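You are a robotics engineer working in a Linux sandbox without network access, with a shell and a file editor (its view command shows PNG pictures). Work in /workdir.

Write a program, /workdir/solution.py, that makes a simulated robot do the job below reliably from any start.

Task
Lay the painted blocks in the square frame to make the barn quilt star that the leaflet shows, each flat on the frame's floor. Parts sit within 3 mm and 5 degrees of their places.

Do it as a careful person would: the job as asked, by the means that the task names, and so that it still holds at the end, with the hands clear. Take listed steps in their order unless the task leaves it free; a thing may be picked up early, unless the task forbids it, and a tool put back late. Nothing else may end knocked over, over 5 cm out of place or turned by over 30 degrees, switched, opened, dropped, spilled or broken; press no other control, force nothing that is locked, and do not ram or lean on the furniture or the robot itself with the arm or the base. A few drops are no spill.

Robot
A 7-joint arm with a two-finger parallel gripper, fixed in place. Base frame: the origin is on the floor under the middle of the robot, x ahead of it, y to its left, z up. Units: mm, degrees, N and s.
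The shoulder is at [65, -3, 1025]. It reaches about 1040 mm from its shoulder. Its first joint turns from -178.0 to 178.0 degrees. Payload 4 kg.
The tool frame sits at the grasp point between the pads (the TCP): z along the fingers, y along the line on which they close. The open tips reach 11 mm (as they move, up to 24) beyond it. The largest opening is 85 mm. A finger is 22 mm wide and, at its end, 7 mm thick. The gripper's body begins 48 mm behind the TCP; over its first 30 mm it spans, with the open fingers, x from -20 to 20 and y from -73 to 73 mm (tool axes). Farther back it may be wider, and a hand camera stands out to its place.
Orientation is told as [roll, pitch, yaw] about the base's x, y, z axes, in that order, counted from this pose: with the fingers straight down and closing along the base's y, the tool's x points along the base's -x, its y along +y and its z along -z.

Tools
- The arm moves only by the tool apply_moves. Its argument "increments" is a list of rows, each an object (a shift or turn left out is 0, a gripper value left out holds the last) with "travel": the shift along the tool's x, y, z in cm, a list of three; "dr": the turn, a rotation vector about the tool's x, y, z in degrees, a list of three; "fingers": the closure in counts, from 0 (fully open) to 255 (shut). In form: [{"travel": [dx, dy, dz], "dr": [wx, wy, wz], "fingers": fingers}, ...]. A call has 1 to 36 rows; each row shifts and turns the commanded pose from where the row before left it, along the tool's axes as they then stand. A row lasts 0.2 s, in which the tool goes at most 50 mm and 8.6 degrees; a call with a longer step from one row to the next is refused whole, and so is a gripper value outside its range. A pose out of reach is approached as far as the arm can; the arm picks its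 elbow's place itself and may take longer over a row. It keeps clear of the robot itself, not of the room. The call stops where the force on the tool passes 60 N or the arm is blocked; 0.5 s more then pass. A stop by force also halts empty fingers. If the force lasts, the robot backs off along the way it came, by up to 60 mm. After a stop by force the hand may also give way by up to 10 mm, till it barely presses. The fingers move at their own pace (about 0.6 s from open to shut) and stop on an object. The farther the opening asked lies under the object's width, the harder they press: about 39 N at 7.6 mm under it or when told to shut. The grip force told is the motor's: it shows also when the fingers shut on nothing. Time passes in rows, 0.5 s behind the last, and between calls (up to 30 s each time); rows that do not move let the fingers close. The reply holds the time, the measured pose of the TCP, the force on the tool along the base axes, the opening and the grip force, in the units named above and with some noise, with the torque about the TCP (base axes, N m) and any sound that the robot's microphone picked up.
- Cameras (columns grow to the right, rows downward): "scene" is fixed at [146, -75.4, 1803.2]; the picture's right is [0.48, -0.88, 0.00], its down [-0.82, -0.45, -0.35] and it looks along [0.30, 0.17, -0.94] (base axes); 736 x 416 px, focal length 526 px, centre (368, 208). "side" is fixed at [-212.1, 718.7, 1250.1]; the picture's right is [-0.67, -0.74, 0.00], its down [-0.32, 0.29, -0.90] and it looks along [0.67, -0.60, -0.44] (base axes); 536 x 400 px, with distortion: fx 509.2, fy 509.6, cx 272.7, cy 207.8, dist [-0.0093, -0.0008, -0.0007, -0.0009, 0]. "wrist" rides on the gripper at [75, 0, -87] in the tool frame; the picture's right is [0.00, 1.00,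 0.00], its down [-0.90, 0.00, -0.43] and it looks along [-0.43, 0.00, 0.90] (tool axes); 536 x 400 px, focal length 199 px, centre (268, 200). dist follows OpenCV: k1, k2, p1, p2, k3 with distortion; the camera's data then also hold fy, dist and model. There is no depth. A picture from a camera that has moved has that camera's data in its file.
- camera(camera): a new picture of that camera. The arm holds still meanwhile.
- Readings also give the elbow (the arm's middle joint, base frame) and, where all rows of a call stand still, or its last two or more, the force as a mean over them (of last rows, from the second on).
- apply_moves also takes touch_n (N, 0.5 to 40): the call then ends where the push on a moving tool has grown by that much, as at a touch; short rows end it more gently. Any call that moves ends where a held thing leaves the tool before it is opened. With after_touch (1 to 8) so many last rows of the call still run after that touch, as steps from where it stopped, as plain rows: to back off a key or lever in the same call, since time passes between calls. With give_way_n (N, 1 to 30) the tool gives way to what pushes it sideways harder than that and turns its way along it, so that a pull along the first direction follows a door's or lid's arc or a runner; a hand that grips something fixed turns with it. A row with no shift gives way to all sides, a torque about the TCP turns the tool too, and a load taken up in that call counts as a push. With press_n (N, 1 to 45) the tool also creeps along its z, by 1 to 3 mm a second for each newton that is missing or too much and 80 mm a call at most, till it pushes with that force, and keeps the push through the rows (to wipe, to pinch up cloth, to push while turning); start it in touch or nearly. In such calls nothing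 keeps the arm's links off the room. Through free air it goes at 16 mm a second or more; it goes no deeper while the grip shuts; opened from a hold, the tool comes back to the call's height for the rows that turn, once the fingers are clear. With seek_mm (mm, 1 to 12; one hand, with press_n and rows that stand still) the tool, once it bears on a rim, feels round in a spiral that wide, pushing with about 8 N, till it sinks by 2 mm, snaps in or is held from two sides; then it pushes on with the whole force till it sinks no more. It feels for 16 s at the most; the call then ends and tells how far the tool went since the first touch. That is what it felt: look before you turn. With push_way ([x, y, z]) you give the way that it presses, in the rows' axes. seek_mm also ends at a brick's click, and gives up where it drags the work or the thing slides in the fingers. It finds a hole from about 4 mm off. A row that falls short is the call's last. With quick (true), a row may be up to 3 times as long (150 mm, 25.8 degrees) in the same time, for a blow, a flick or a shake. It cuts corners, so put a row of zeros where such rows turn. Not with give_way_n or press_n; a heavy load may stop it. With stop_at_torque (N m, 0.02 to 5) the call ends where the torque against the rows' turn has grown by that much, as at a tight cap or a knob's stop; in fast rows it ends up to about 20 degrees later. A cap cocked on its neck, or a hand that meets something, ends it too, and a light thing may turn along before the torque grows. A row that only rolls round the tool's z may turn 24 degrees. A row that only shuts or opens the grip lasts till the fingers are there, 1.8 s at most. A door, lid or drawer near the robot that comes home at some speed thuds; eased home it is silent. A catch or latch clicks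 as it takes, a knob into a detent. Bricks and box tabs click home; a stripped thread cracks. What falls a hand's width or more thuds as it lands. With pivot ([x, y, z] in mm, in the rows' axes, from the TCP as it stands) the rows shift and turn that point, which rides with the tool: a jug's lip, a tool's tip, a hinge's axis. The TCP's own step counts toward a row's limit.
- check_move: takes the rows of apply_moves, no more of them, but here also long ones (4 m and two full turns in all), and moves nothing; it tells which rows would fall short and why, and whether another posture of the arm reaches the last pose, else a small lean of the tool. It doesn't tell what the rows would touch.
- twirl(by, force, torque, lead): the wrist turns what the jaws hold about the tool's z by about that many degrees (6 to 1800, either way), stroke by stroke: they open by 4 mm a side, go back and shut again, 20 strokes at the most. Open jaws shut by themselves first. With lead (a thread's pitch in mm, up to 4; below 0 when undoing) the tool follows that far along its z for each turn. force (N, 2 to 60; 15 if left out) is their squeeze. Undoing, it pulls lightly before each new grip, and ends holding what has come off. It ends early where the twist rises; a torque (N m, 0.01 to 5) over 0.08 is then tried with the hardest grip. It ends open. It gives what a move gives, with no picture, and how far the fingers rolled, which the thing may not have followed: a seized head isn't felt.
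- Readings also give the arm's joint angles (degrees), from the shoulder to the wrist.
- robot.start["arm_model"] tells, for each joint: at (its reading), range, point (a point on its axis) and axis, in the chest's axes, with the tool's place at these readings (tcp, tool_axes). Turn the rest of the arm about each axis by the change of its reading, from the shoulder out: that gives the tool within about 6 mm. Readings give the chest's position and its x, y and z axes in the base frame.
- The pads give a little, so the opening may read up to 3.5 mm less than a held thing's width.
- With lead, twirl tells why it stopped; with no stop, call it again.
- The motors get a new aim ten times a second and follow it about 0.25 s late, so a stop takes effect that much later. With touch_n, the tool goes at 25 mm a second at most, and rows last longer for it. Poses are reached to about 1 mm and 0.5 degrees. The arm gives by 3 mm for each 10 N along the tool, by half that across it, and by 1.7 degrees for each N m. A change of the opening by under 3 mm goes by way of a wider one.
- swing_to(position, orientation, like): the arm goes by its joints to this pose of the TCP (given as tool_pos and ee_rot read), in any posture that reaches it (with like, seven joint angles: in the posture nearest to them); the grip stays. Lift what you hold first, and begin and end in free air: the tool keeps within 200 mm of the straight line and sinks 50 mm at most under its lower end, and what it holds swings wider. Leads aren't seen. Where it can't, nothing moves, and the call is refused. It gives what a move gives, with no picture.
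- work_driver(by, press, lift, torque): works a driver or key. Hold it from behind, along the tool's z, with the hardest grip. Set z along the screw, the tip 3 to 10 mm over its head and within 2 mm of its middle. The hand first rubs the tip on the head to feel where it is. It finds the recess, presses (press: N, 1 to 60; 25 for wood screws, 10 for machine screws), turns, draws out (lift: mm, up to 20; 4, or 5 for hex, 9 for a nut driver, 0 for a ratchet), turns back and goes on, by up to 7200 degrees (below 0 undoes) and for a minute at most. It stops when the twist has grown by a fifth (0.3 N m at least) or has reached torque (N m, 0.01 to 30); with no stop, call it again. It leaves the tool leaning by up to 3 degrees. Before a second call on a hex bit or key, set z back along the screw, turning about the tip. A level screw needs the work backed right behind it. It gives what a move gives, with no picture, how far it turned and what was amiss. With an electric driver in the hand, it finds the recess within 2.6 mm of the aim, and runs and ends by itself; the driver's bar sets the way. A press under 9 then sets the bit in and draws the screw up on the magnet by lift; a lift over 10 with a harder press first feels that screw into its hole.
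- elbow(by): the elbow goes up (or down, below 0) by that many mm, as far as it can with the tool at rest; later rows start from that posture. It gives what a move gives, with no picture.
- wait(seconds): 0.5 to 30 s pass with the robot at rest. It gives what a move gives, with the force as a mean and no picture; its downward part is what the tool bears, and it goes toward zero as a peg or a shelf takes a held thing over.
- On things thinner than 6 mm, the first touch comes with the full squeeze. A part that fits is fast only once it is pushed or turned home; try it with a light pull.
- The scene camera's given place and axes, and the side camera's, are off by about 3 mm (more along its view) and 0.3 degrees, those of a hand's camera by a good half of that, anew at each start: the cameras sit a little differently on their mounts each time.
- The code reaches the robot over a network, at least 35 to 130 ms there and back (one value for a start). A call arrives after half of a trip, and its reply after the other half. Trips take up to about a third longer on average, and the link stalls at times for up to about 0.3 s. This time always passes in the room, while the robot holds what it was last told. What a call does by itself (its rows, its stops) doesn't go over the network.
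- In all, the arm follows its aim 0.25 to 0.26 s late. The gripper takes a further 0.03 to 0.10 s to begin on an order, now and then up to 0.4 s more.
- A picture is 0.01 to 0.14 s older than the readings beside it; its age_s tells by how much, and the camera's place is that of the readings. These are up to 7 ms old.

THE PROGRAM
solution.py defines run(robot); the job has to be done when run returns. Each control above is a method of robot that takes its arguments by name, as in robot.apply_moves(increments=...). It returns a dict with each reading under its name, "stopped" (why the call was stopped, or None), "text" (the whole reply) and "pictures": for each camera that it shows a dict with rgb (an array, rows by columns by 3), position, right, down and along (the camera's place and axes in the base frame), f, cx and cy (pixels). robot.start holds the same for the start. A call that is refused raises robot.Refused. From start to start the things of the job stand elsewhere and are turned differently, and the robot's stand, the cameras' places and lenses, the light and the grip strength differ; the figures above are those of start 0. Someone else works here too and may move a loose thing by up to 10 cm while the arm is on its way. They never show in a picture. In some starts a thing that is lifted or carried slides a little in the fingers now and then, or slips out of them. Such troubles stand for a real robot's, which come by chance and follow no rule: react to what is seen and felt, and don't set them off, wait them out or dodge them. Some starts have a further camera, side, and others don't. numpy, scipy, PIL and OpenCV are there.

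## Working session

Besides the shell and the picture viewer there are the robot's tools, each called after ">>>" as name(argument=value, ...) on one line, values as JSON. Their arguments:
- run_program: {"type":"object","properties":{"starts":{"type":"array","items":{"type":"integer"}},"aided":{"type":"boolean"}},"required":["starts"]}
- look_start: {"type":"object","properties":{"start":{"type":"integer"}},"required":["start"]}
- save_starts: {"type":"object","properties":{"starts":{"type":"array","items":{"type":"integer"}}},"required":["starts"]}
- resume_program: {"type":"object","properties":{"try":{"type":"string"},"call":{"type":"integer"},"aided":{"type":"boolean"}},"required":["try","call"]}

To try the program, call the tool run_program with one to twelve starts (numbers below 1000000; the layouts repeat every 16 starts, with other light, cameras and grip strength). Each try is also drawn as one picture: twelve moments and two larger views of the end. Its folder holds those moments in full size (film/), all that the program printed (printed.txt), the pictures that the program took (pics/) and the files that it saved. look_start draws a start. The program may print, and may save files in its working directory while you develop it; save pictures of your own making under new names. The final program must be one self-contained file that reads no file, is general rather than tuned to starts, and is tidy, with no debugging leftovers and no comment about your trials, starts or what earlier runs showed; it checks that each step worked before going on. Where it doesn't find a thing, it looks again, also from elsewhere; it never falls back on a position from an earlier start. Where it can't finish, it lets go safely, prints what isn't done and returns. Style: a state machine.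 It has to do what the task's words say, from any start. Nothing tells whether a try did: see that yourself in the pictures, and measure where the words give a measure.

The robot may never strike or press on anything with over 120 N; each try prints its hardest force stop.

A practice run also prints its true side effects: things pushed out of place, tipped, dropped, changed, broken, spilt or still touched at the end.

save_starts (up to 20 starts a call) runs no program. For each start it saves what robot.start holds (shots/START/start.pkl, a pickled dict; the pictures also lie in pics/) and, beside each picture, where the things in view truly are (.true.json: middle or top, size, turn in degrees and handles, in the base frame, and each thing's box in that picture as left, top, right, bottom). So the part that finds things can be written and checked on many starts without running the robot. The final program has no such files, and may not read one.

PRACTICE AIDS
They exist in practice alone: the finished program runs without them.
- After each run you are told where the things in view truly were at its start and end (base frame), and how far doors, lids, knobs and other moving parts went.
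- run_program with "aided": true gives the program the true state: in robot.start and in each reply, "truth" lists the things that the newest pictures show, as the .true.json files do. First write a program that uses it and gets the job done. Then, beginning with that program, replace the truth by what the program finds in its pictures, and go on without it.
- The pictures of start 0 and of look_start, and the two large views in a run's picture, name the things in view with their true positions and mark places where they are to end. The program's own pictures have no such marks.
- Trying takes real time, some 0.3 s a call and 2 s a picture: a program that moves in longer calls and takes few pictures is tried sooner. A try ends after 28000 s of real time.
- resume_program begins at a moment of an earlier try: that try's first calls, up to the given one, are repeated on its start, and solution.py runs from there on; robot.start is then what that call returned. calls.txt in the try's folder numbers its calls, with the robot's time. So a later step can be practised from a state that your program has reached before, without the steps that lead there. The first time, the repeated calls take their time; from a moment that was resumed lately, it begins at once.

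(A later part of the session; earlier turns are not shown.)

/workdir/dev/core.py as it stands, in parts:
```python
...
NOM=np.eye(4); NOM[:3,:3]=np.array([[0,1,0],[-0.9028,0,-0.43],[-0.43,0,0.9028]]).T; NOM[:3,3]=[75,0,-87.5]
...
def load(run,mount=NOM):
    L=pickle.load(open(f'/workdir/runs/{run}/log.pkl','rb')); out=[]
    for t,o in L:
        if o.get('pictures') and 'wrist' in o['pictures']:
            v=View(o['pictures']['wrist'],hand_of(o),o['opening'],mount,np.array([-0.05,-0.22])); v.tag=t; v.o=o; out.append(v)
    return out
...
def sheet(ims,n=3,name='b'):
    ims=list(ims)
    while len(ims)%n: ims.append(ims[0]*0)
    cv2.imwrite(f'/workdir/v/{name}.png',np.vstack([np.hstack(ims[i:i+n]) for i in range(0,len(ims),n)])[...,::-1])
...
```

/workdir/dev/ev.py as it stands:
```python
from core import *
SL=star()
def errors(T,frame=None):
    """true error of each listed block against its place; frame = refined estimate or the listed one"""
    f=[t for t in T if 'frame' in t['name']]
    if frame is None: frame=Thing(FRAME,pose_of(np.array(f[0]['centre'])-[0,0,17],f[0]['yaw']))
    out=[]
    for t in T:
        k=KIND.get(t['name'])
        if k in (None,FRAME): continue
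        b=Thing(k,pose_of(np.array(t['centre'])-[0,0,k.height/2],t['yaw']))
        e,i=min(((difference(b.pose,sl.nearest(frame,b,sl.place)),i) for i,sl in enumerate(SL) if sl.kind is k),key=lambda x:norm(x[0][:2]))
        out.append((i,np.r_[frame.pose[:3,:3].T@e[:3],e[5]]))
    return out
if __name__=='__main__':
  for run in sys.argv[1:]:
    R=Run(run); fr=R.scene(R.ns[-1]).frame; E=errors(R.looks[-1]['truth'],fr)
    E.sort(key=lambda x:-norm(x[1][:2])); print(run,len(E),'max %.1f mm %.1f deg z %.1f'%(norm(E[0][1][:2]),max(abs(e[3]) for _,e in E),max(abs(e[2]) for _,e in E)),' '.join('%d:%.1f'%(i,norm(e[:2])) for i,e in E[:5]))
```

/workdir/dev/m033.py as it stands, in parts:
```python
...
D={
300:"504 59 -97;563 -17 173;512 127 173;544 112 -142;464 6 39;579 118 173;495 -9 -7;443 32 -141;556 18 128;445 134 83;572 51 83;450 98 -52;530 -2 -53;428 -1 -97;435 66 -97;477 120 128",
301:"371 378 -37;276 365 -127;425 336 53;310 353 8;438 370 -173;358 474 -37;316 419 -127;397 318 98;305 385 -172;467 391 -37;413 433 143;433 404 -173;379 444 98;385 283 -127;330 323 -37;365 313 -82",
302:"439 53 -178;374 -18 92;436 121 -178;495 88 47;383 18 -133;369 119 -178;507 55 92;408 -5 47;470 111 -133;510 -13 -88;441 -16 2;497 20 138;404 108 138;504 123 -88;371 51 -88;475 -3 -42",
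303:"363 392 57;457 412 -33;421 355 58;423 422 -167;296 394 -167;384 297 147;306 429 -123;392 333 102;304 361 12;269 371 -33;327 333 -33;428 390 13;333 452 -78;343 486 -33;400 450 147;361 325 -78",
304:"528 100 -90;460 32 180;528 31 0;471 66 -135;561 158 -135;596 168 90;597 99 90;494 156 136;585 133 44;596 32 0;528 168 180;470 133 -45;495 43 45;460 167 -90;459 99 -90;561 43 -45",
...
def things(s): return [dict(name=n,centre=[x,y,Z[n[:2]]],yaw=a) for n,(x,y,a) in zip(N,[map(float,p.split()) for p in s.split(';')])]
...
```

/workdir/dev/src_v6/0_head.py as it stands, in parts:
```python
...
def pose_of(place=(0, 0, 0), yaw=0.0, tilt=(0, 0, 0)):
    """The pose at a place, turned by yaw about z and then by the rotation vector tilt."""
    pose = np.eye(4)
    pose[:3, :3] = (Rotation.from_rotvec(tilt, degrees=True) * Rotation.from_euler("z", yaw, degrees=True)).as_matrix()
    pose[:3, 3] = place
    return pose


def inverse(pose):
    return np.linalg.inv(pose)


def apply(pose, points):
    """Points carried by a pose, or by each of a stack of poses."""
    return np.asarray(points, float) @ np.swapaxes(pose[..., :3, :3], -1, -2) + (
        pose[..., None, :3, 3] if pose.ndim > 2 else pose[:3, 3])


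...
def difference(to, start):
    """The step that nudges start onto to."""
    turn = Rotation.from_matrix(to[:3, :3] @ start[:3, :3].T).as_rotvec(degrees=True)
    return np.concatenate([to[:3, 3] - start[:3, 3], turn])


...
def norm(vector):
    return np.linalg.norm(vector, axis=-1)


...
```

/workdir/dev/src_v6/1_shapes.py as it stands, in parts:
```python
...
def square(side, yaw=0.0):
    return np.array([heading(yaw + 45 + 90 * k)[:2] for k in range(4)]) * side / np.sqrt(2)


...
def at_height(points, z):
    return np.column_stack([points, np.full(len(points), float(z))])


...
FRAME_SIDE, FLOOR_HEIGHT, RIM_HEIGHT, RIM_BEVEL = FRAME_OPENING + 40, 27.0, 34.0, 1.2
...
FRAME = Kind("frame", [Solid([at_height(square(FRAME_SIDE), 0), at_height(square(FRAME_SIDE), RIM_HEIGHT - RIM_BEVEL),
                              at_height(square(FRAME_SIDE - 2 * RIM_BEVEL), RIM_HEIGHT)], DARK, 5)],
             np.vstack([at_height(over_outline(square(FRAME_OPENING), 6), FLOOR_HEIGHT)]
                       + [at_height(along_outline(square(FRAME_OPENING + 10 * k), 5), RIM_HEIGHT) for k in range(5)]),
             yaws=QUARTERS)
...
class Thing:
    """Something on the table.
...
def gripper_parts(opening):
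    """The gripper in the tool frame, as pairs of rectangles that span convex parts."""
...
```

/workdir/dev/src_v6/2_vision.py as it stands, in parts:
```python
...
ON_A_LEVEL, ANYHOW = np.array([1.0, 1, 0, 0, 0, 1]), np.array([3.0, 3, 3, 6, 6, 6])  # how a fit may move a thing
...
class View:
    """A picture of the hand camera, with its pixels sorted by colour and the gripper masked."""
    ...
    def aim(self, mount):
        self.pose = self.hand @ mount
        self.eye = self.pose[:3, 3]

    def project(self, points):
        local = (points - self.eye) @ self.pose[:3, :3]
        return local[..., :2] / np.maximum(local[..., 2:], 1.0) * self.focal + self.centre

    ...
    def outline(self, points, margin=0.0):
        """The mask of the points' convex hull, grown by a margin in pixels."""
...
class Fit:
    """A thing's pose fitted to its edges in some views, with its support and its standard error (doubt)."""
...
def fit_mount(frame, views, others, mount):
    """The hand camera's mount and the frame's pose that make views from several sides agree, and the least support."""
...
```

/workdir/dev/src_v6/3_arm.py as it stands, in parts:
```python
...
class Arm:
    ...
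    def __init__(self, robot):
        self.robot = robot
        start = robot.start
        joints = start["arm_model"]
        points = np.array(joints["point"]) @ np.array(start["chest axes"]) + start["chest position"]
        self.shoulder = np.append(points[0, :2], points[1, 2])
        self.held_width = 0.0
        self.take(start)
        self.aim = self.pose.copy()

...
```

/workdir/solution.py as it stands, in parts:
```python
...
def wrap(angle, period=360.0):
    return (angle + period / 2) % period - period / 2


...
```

```bash
cd /workdir/dev && cat > end033.py <<'E'
from m033 import *
import os
# last four close views of each try: fit the frame, centre block and all eight reds afresh, using the cameras' own data
def view(f,tint):
    j=json.load(open(f[:-4]+'.json')); cam=np.eye(4); cam[:3,3]=j['position']
    cam[:3,:3]=Rotation.from_matrix(np.transpose([j['right'],j['down'],j['along']])).as_matrix()
    return View(dict(rgb=np.array(Image.open(f).convert('RGB')),f=j['f'],cx=j['cx'],cy=j['cy']),cam@inverse(NOM),85,NOM,tint)
ims=[]
for k,s in D.items():
    fs=sorted(glob.glob(f'/workdir/runs/033_start{k}/pics/*_wrist.png'),key=lambda f:int(os.path.basename(f).split('_')[0]))
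    tint=view(fs[1],None).table_tint; V=[view(f,tint) for f in fs[-4:]]
    T=things(s); fr=Thing(FRAME,pose_of(np.array(T[0]['centre'])-[0,0,17],T[0]['yaw']))
    mount,fr.pose,sup=fit_mount(fr,V,[],NOM)
    B=[Thing(sl.kind,fr.pose@sl.place) for sl in SL]; listed={i for i,_ in errors(T)}; out=''
    for i in [8]+[i for i in range(9,17) if i not in listed]:
        f=Fit(B[i],V,[fr]+[b for b in B if b is not B[i]],ANYHOW,(4,2,1.5)); e=difference(f.pose,B[i].pose)
        out+=' | slot %d: %.1f mm, dz %.1f, tilt %.1f, yaw %.1f, support %.2f'%(i,norm(e[:2]),e[2],norm(e[3:5]),e[5],f.support)
    print(k,out)
    v=V[1]; P=v.project(apply(fr.pose,at_height(square(FRAME_SIDE+10),RIM_HEIGHT))).astype(np.float32)
    M=cv2.getPerspectiveTransform(P,np.float32([[0,0],[0,300],[300,300],[300,0]]))
    im=cv2.warpPerspective(v.rgb.astype(np.uint8),M,(300,300),flags=cv2.INTER_CUBIC); cv2.putText(im,str(k),(4,18),0,.6,(255,255,0),2); ims.append(im)
sheet(ims,4)
E
python end033.py
```

```text
300  | slot 8: 0.8 mm, dz -0.6, tilt 0.2, yaw 0.0, support 0.86 | slot 11: 0.5 mm, dz -0.6, tilt 1.3, yaw -0.7, support 0.88
301  | slot 8: 0.2 mm, dz -0.5, tilt 0.1, yaw 0.5, support 0.74 | slot 12: 1.7 mm, dz -0.7, tilt 0.9, yaw -0.0, support 0.83
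302  | slot 8: 0.9 mm, dz -0.5, tilt 0.1, yaw 0.5, support 0.77 | slot 16: 2.1 mm, dz -0.6, tilt 0.5, yaw 0.4, support 0.81
303  | slot 8: 0.3 mm, dz -0.9, tilt 0.1, yaw -0.0, support 0.83 | slot 9: 1.4 mm, dz -0.7, tilt 0.5, yaw -1.0, support 0.91
304  | slot 8: 0.8 mm, dz -0.5, tilt 0.2, yaw -0.2, support 0.78 | slot 10: 1.4 mm, dz -0.4, tilt 1.0, yaw -0.2, support 0.90
305  | slot 8: 0.3 mm, dz -0.2, tilt 0.1, yaw -0.2, support 0.78 | slot 9: 2.0 mm, dz -0.5, tilt 3.0, yaw -0.9, support 0.84
306  | slot 8: 0.7 mm, dz -0.6, tilt 0.2, yaw 0.2, support 0.85 | slot 14: 0.9 mm, dz -0.9, tilt 2.5, yaw 0.2, support 0.87
307  | slot 8: 1.1 mm, dz -0.7, tilt 0.2, yaw 0.3, support 0.83 | slot 15: 0.6 mm, dz -1.0, tilt 0.9, yaw -0.1, support 0.86
308  | slot 8: 1.5 mm, dz -0.6, tilt 0.1, yaw 0.0, support 0.84 | slot 10: 0.7 mm, dz -0.7, tilt 0.7, yaw 1.3, support 0.90
309  | slot 8: 1.3 mm, dz -0.6, tilt 0.2, yaw -0.2, support 0.81 | slot 14: 0.9 mm, dz -0.4, tilt 1.8, yaw 0.2, support 0.82
310  | slot 8: 0.3 mm, dz -0.7, tilt 0.3, yaw -0.3, support 0.87 | slot 14: 1.8 mm, dz -0.9, tilt 0.5, yaw 0.1, support 0.88
311  | slot 8: 0.6 mm, dz -0.9, tilt 0.3, yaw 0.3, support 0.89 | slot 12: 0.9 mm, dz -0.7, tilt 0.9, yaw 1.0, support 0.91
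```

View /workdir/v/b.png

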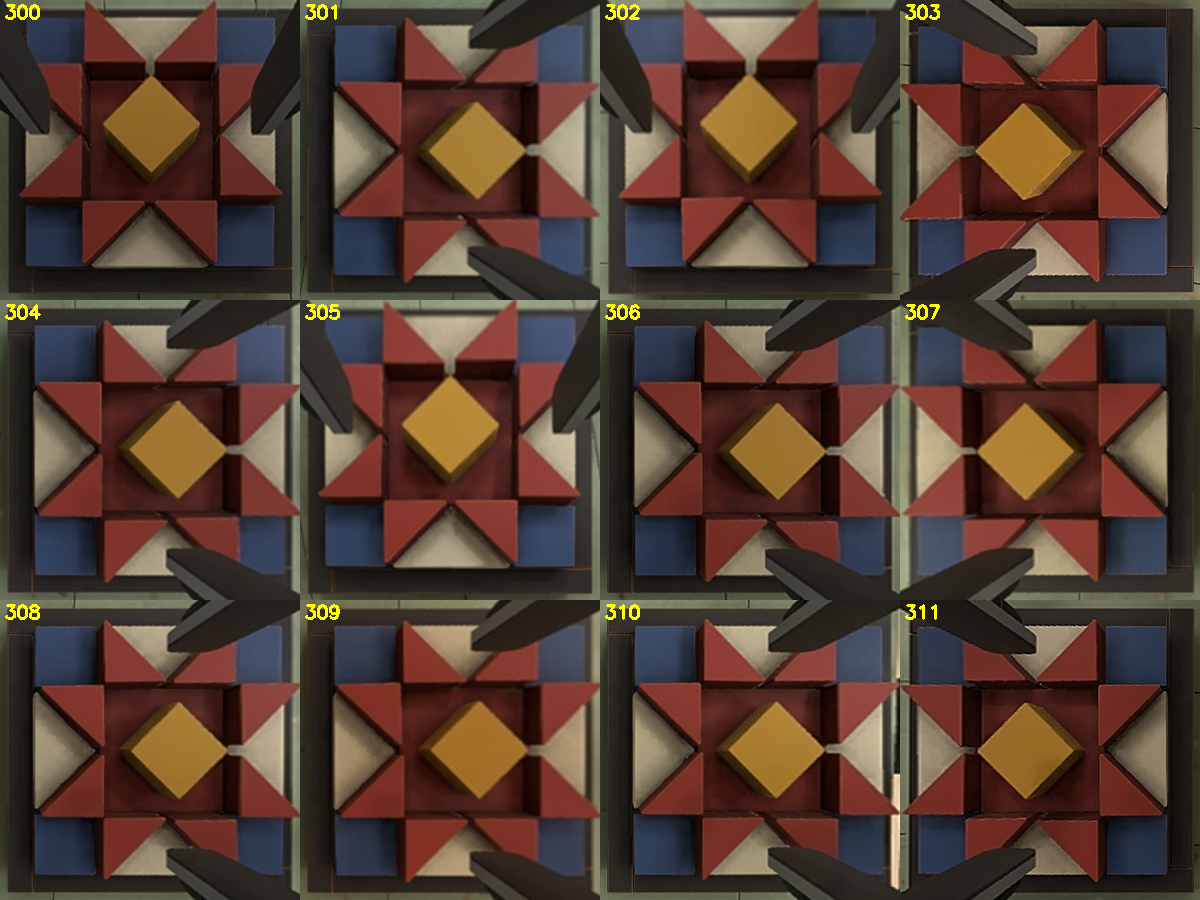

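>>> run_program(starts=[312,313,314,315])

```text
start 312: the program ran to its end; ended at 769 s after 485 calls; force stops 0; side effects: none; picture: runs/034_start312/film.png
truly, at the start (base frame, mm): square quilt frame middle [479.0, 392.0, 757.0], turned 47.0 degrees; blue square block middle [589.0, -4.0, 749.0], turned -147.0 degrees; large cream triangle middle [650.0, 143.0, 749.0], turned 121.0 degrees; small red triangle middle [391.0, 152.0, 755.0], turned 117.0 degrees; small red triangle middle [693.0, 242.0, 755.0], turned -103.0 degrees; blue square block middle [158.0, 451.0, 749.0], turned 107.0 degrees; large cream triangle middle [746.0, 328.0, 749.0], turned -51.0 degrees; small red triangle middle [600.0, 229.0, 755.0], turned -36.0 degrees; small red triangle middle [676.0, 404.0, 755.0], turned 142.0 degrees; blue square block middle [158.0, 713.0, 749.0], turned -96.0 degrees; large cream triangle middle [123.0, 550.0, 749.0], turned 32.0 degrees; small red triangle middle [213.0, 779.0, 755.0], turned -79.0 degrees; small red triangle middle [287.0, 692.0, 755.0], turned -96.0 degrees; blue square block middle [352.0, 261.0, 749.0], turned -171.0 degrees; large cream triangle middle [350.0, 583.0, 749.0], turned -4.0 degrees; small red triangle middle [269.0, 421.0, 755.0], turned 95.0 degrees
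truly, at the end (base frame, mm): square quilt frame middle [501.0, 447.0, 757.0], turned 47.0 degrees; blue square block middle [597.0, 451.0, 776.0], turned -133.0 degrees; large cream triangle middle [450.0, 493.0, 776.0], turned -133.0 degrees; small red triangle middle [487.0, 382.0, 782.0], turned -87.0 degrees; small red triangle middle [437.0, 459.0, 782.0], turned -177.0 degrees; blue square block middle [405.0, 442.0, 776.0], turned 47.0 degrees; large cream triangle middle [552.0, 401.0, 776.0], turned 47.0 degrees; small red triangle middle [482.0, 510.0, 782.0], turned -88.0 degrees; small red triangle middle [566.0, 433.0, 782.0], turned 2.0 degrees; blue square block middle [505.0, 350.0, 776.0], turned -132.0 degrees; large cream triangle middle [455.0, 396.0, 776.0], turned -43.0 degrees; small red triangle middle [565.0, 465.0, 782.0], turned -177.0 degrees; small red triangle middle [520.0, 384.0, 782.0], turned 92.0 degrees; blue square block middle [497.0, 542.0, 776.0], turned -133.0 degrees; large cream triangle middle [548.0, 497.0, 776.0], turned 137.0 degrees; small red triangle middle [515.0, 511.0, 782.0], turned 92.0 degrees
The star is laid.

start 313: the program ran to its end; ended at 976 s after 610 calls; force stops 0; side effects: none; picture: runs/034_start313/film.png
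truly, at the start (base frame, mm): square quilt frame middle [501.0, 113.0, 757.0], turned -179.0 degrees; blue square block middle [281.0, -183.0, 749.0], turned 135.0 degrees; large cream triangle middle [431.0, -192.0, 749.0], turned -10.0 degrees; small red triangle middle [492.0, -56.0, 755.0], turned 59.0 degrees; small red triangle middle [331.0, 84.0, 755.0], turned 124.0 degrees; blue square block middle [560.0, 467.0, 749.0], turned 121.0 degrees; large cream triangle middle [535.0, -152.0, 749.0], turned 70.0 degrees; small red triangle middle [615.0, -67.0, 755.0], turned -1.0 degrees; small red triangle middle [604.0, -249.0, 755.0], turned -26.0 degrees; blue square block middle [369.0, 351.0, 749.0], turned -153.0 degrees; large cream triangle middle [379.0, 512.0, 749.0], turned 87.0 degrees; small red triangle middle [657.0, 545.0, 755.0], turned -167.0 degrees; small red triangle middle [692.0, 428.0, 755.0], turned -154.0 degrees; blue square block middle [343.0, 261.0, 749.0], turned 167.0 degrees; large cream triangle middle [477.0, 276.0, 749.0], turned -167.0 degrees; small red triangle middle [589.0, 299.0, 755.0], turned 106.0 degrees
truly, at the end (base frame, mm): square quilt frame middle [501.0, 113.0, 757.0], turned -179.0 degrees; blue square block middle [570.0, 45.0, 776.0], turned -179.0 degrees; large cream triangle middle [433.0, 111.0, 776.0], turned -89.0 degrees; small red triangle middle [556.0, 147.0, 782.0], turned 46.0 degrees; small red triangle middle [468.0, 55.0, 782.0], turned -134.0 degrees; blue square block middle [434.0, 44.0, 776.0], turned 91.0 degrees; large cream triangle middle [501.0, 181.0, 776.0], turned -179.0 degrees; small red triangle middle [467.0, 170.0, 782.0], turned 136.0 degrees; small red triangle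 middle [445.0, 78.0, 782.0], turned -134.0 degrees; blue square block middle [433.0, 180.0, 776.0], turned -179.0 degrees; large cream triangle middle [502.0, 44.0, 776.0], turned 1.0 degrees; small red triangle middle [535.0, 56.0, 782.0], turned -44.0 degrees; small red triangle middle [558.0, 80.0, 782.0], turned 137.0 degrees; blue square block middle [568.0, 182.0, 776.0], turned 91.0 degrees; large cream triangle middle [570.0, 114.0, 776.0], turned 91.0 degrees; small red triangle middle [535.0, 169.0, 782.0], turned -134.0 degrees
The star is laid.

start 314: the program ran to its end; ended at 726 s after 468 calls; force stops 0; side effects: none; picture: runs/034_start314/film.png
truly, at the start (base frame, mm): square quilt frame middle [372.0, 427.0, 757.0], turned -125.0 degrees; blue square block middle [540.0, 333.0, 749.0], turned 53.0 degrees; large cream triangle middle [596.0, 166.0, 749.0], turned 71.0 degrees; small red triangle middle [611.0, 287.0, 755.0], turned -123.0 degrees; small red triangle middle [304.0, 254.0, 755.0], turned -44.0 degrees; blue square block middle [13.0, 457.0, 749.0], turned -138.0 degrees; large cream triangle middle [516.0, 26.0, 749.0], turned 18.0 degrees; small red triangle middle [669.0, 105.0, 755.0], turned -132.0 degrees; small red triangle middle [488.0, 268.0, 755.0], turned 165.0 degrees; blue square block middle [223.0, 305.0, 749.0], turned -95.0 degrees; large cream triangle middle [297.0, 620.0, 749.0], turned 70.0 degrees; small red triangle middle [257.0, 826.0, 755.0], turned 106.0 degrees; small red triangle middle [231.0, 560.0, 755.0], turned 115.0 degrees; blue square block middle [-37.0, 734.0, 749.0], turned 178.0 degrees; large cream triangle middle [63.0, 590.0, 749.0], turned 113.0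 degrees; small red triangle middle [213.0, 658.0, 755.0], turned 56.0 degrees
truly, at the end (base frame, mm): square quilt frame middle [372.0, 427.0, 757.0], turned -125.0 degrees; blue square block middle [277.0, 409.0, 776.0], turned 55.0 degrees; large cream triangle middle [315.0, 466.0, 776.0], turned -125.0 degrees; small red triangle middle [400.0, 367.0, 782.0], turned 100.0 degrees; small red triangle middle [377.0, 492.0, 782.0], turned 99.0 degrees; blue square block middle [389.0, 332.0, 776.0], turned -125.0 degrees; large cream triangle middle [428.0, 388.0, 776.0], turned 55.0 degrees; small red triangle middle [312.0, 398.0, 782.0], turned 10.0 degrees; small red triangle middle [305.0, 430.0, 782.0], turned -170.0 degrees; blue square block middle [355.0, 521.0, 776.0], turned -125.0 degrees; large cream triangle middle [411.0, 483.0, 776.0], turned 145.0 degrees; small red triangle middle [432.0, 454.0, 782.0], turned -170.0 degrees; small red triangle middle [344.0, 488.0, 782.0], turned -80.0 degrees; blue square block middle [467.0, 444.0, 776.0], turned 145.0 degrees; large cream triangle middle [333.0, 370.0, 776.0], turned -35.0 degrees; small red triangle middle [367.0, 360.0, 782.0], turned -79.0 degrees
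The star is laid.

start 315: the program ran to its end; ended at 667 s after 434 calls; force stops 0; side effects: none; picture: runs/034_start315/film.png
truly, at the start (base frame, mm): square quilt frame middle [515.0, -14.0, 757.0], turned -91.0 degrees; blue square block middle [579.0, -165.0, 749.0], turned -92.0 degrees; large cream triangle middle [427.0, -478.0, 749.0], turned 136.0 degrees; small red triangle middle [631.0, -317.0, 755.0], turned 128.0 degrees; small red triangle middle [337.0, -345.0, 755.0], turned 173.0 degrees; blue square block middle [393.0, 521.0, 749.0], turned -76.0 degrees; large cream triangle middle [483.0, -214.0, 749.0], turned -81.0 degrees; small red triangle middle [523.0, -418.0, 755.0], turned -1.0 degrees; small red triangle middle [515.0, -320.0, 755.0], turned -65.0 degrees; blue square block middle [335.0, 133.0, 749.0], turned -163.0 degrees; large cream triangle middle [335.0, 385.0, 749.0], turned -2.0 degrees; small red triangle middle [684.0, 359.0, 755.0], turned 81.0 degrees; small red triangle middle [547.0, 145.0, 755.0], turned -32.0 degrees; blue square block middle [358.0, 213.0, 749.0], turned -126.0 degrees; large cream triangle middle [449.0, 191.0, 749.0], turned 76.0 degrees; small red triangle middle [568.0, 344.0, 755.0], turned -180.0 degrees
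truly, at the end (base frame, mm): square quilt frame middle [515.0, -14.0, 757.0], turned -91.0 degrees; blue square block middle [449.0, 56.0, 776.0], turned -1.0 degrees; large cream triangle middle [584.0, -15.0, 776.0], turned 89.0 degrees; small red triangle middle [480.0, -69.0, 782.0], turned 44.0 degrees; small red triangle middle [572.0, -47.0, 782.0], turned 134.0 degrees; blue square block middle [584.0, 53.0, 776.0], turned -91.0 degrees; large cream triangle middle [518.0, 55.0, 776.0], turned 179.0 degrees; small red triangle middle [573.0, 19.0, 782.0], turned 44.0 degrees; small red triangle middle [458.0, -46.0, 782.0], turned -136.0 degrees; blue square block middle [446.0, -81.0, 776.0], turned 179.0 degrees; large cream triangle middle [514.0, -82.0, 776.0], turned -1.0 degrees; small red triangle middle [550.0, 41.0, 782.0], turned -136.0 degrees; small red triangle middle [484.0, 43.0, 782.0], turned 133.0 degrees; blue square block middle [581.0, -83.0, 776.0], turned 179.0 degrees; large cream triangle middle [447.0, -11.0, 776.0], turned -91.0 degrees; small red triangle middle [547.0, -71.0, 782.0], turned -46.0 degrees
The star is laid.
```

```bash
cd /workdir/dev && cat > slips.py <<'E'
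from core import *
import os,re
# a slip shows as: >=3 moves in a row, the last one short (fingers only), then a picture with the fingers wide open
def wide_open(f):
    j=json.load(open(f[:-4]+'.json')); g=np.array(Image.open(f).convert('L'),float)
    def mask(op):
        v=View.__new__(View); v.focal=j['f']; v.centre=np.array([j['cx'],j['cy']])-.5; v.hand=np.eye(4); v.aim(NOM); v.labels=np.zeros(g.shape,np.uint8)
        return np.any([v.outline(np.vstack(p)) for p in gripper_parts(op)[:1]+gripper_parts(op)[4:5]],axis=0)
    ops=[0,30,38,44,52,58,68,85]; c=[]
    for op in ops:
        m=mask(op); ring=(cv2.dilate(m.astype(np.uint8),np.ones((9,9),np.uint8))>0)&~m; c.append(g[ring].mean()-g[m].mean()-g[m].std())
    return ops[int(np.argmax(c))]==85
for d in sorted(sum((glob.glob(f'/workdir/runs/{p}_start*') for p in sys.argv[1:]),[])):
    C=[(int(l.split()[0]),float(l.split()[1]),l.split()[3]) for l in open(d+'/calls.txt') if l[0].isdigit()]
    fs=sorted(glob.glob(d+'/pics/*_wrist.png'),key=lambda f:int(os.path.basename(f).split('_')[0]))[1:]
    cams=[i for i,c in enumerate(C) if c[2]=='camera']; assert len(cams)==len(fs),(len(cams),len(fs)); out=[]
    for k in range(12,len(cams)):
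        i=cams[k]
        if i-cams[k-1]>3 and all(c[2]=='apply_moves' for c in C[i-3:i]) and C[i-1][1]-C[i-2][1]<1.9 and wide_open(fs[k]) and not wide_open(fs[k-1]): out.append(C[i][0])
    known=[int(l.split()[0]) for l in open(d+'/trace.txt') if 'recover_from_slip' in l] if os.path.exists(d+'/trace.txt') else ''
    print(os.path.basename(d),out,known)
E
python slips.py 024 027 033
```

```text
024_start200 [45, 122, 263] [42, 119]
024_start201 [] []
024_start202 [233] []
024_start203 [151, 319, 568] [148, 564, 565]
024_start204 [353, 458] [350, 455, 617, 618]
024_start205 [112, 205, 417] [109, 202]
024_start206 [306, 321, 356, 433] [318, 430]
024_start207 [170, 458] [167]
024_start208 [208] [205]
024_start209 [409, 506] [406, 503]
024_start210 [85, 144, 395, 463] [82, 141]
024_start211 [] []
027_start212 [] []
027_start213 [] []
027_start214 [413] []
027_start215 [135] [132]
027_start216 [88, 233, 372] [85]
027_start217 [] []
027_start218 [] []
027_start219 [237] []
033_start300 [] 
033_start301 [406, 455] 
033_start302 [135] 
033_start303 [310, 319, 329] 
033_start304 [] 
033_start305 [] 
033_start306 [] 
033_start307 [] 
033_start308 [] 
033_start309 [] 
033_start310 [320] 
033_start311 [] 
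```

```bash
cd /workdir/dev && md5sum ../solution.py ../runs/034_start315/solution.py ../runs/033_start300/solution.py && cat > m034.py <<'E'
from m033 import *
D={
312:"501 447 47;597 451 -133;450 493 -133;487 382 -87;437 459 -177;405 442 47;552 401 47;482 510 -88;566 433 2;505 350 -132;455 396 -43;565 465 -177;520 384 92;497 542 -133;548 497 137;515 511 92",
313:"501 113 -179;570 45 -179;433 111 -89;556 147 46;468 55 -134;434 44 91;501 181 -179;467 170 136;445 78 -134;433 180 -179;502 44 1;535 56 -44;558 80 137;568 182 91;570 114 91;535 169 -134",
314:"372 427 -125;277 409 55;315 466 -125;400 367 100;377 492 99;389 332 -125;428 388 55;312 398 10;305 430 -170;355 521 -125;411 483 145;432 454 -170;344 488 -80;467 444 145;333 370 -35;367 360 -79",
315:"515 -14 -91;449 56 -1;584 -15 89;480 -69 44;572 -47 134;584 53 -91;518 55 179;573 19 44;458 -46 -136;446 -81 179;514 -82 -1;550 41 -136;484 43 133;581 -83 179;447 -11 -91;547 -71 -46"}
if __name__=='__main__':
  for k,s in D.items():
    E=errors(things(s)); flips=sum(abs(e[3])>170 for _,e in E); w=max(E,key=lambda x:norm(x[1][:2]))
    print(k,'slots',len({i for i,_ in E}),'max %.1f mm (slot %d), %.1f deg'%(norm(w[1][:2]),w[0],max(abs(wrap(e[3],180)) for _,e in E)),'yaw off by 180:',flips)
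E
python m034.py; sed -e 's/from m033/from m034/; s/033_start/034_start/; s/sheet(ims,4)/sheet(ims,4,"e")/' end033.py > end034.py; python end034.py
cat >> slips.py <<'E'
    for n in out:
        k=[C[i][0] for i in cams].index(n)
        for q in (k-1,k):
            im=cv2.resize(np.array(Image.open(fs[q]).convert('RGB')),(300,224),interpolation=cv2.INTER_AREA)
            cv2.putText(im,'%s #%d'%(d[-3:],C[cams[q]][0]),(4,18),0,.6,(255,255,0),2); globals().setdefault('IMS',[]).append(im)
sheet(IMS,4,'s')
E
python slips.py 033 034
```

```text
01217d7d5e4b5aea5ed4f38091a7a0d9  ../solution.py
01217d7d5e4b5aea5ed4f38091a7a0d9  ../runs/034_start315/solution.py
01217d7d5e4b5aea5ed4f38091a7a0d9  ../runs/033_start300/solution.py
312 slots 15 max 1.9 mm (slot 11), 1.0 deg yaw off by 180: 0
313 slots 15 max 1.7 mm (slot 14), 1.0 deg yaw off by 180: 1
314 slots 15 max 2.4 mm (slot 15), 1.0 deg yaw off by 180: 0
315 slots 15 max 2.2 mm (slot 6), 1.0 deg yaw off by 180: 0
312  | slot 8: 0.5 mm, dz -0.8, tilt 0.3, yaw 0.4, support 0.87 | slot 12: 0.0 mm, dz -0.6, tilt 0.9, yaw -0.1, support 0.89
313  | slot 8: 0.8 mm, dz -0.1, tilt 0.2, yaw 0.5, support 0.66 | slot 16: 0.1 mm, dz -0.3, tilt 2.2, yaw -0.3, support 0.83
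314  | slot 8: 1.0 mm, dz -0.7, tilt 0.1, yaw 0.4, support 0.86 | slot 11: 0.3 mm, dz -0.5, tilt 1.0, yaw 0.4, support 0.91
315  | slot 8: 0.4 mm, dz -0.6, tilt 0.2, yaw -0.4, support 0.80 | slot 14: 0.8 mm, dz -0.6, tilt 1.5, yaw -0.0, support 0.86
033_start300 [] 
033_start301 [406, 455] 
033_start302 [135] 
033_start303 [310, 319, 329] 
033_start304 [] 
033_start305 [] 
033_start306 [] 
033_start307 [] 
033_start308 [] 
033_start309 [] 
033_start310 [320] 
033_start311 [] 
034_start312 [141] 
034_start313 [258] 
034_start314 [] 
034_start315 [] 
```

View /workdir/v/e.png

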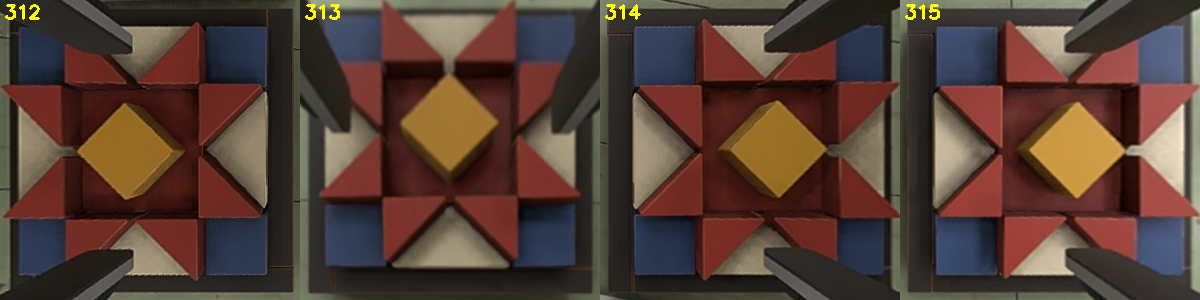

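View /workdir/v/s.png

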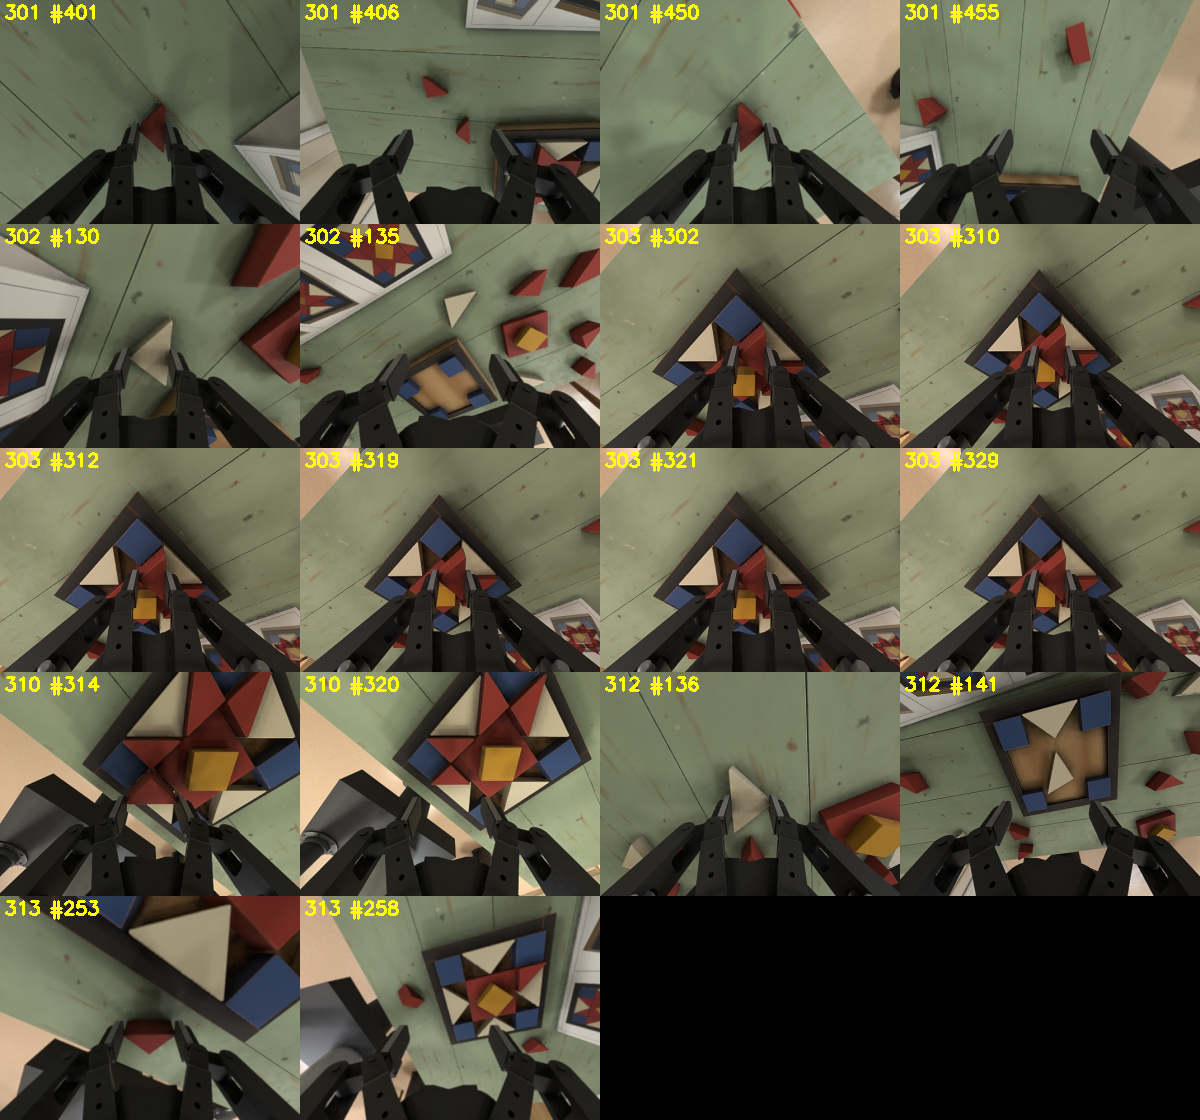

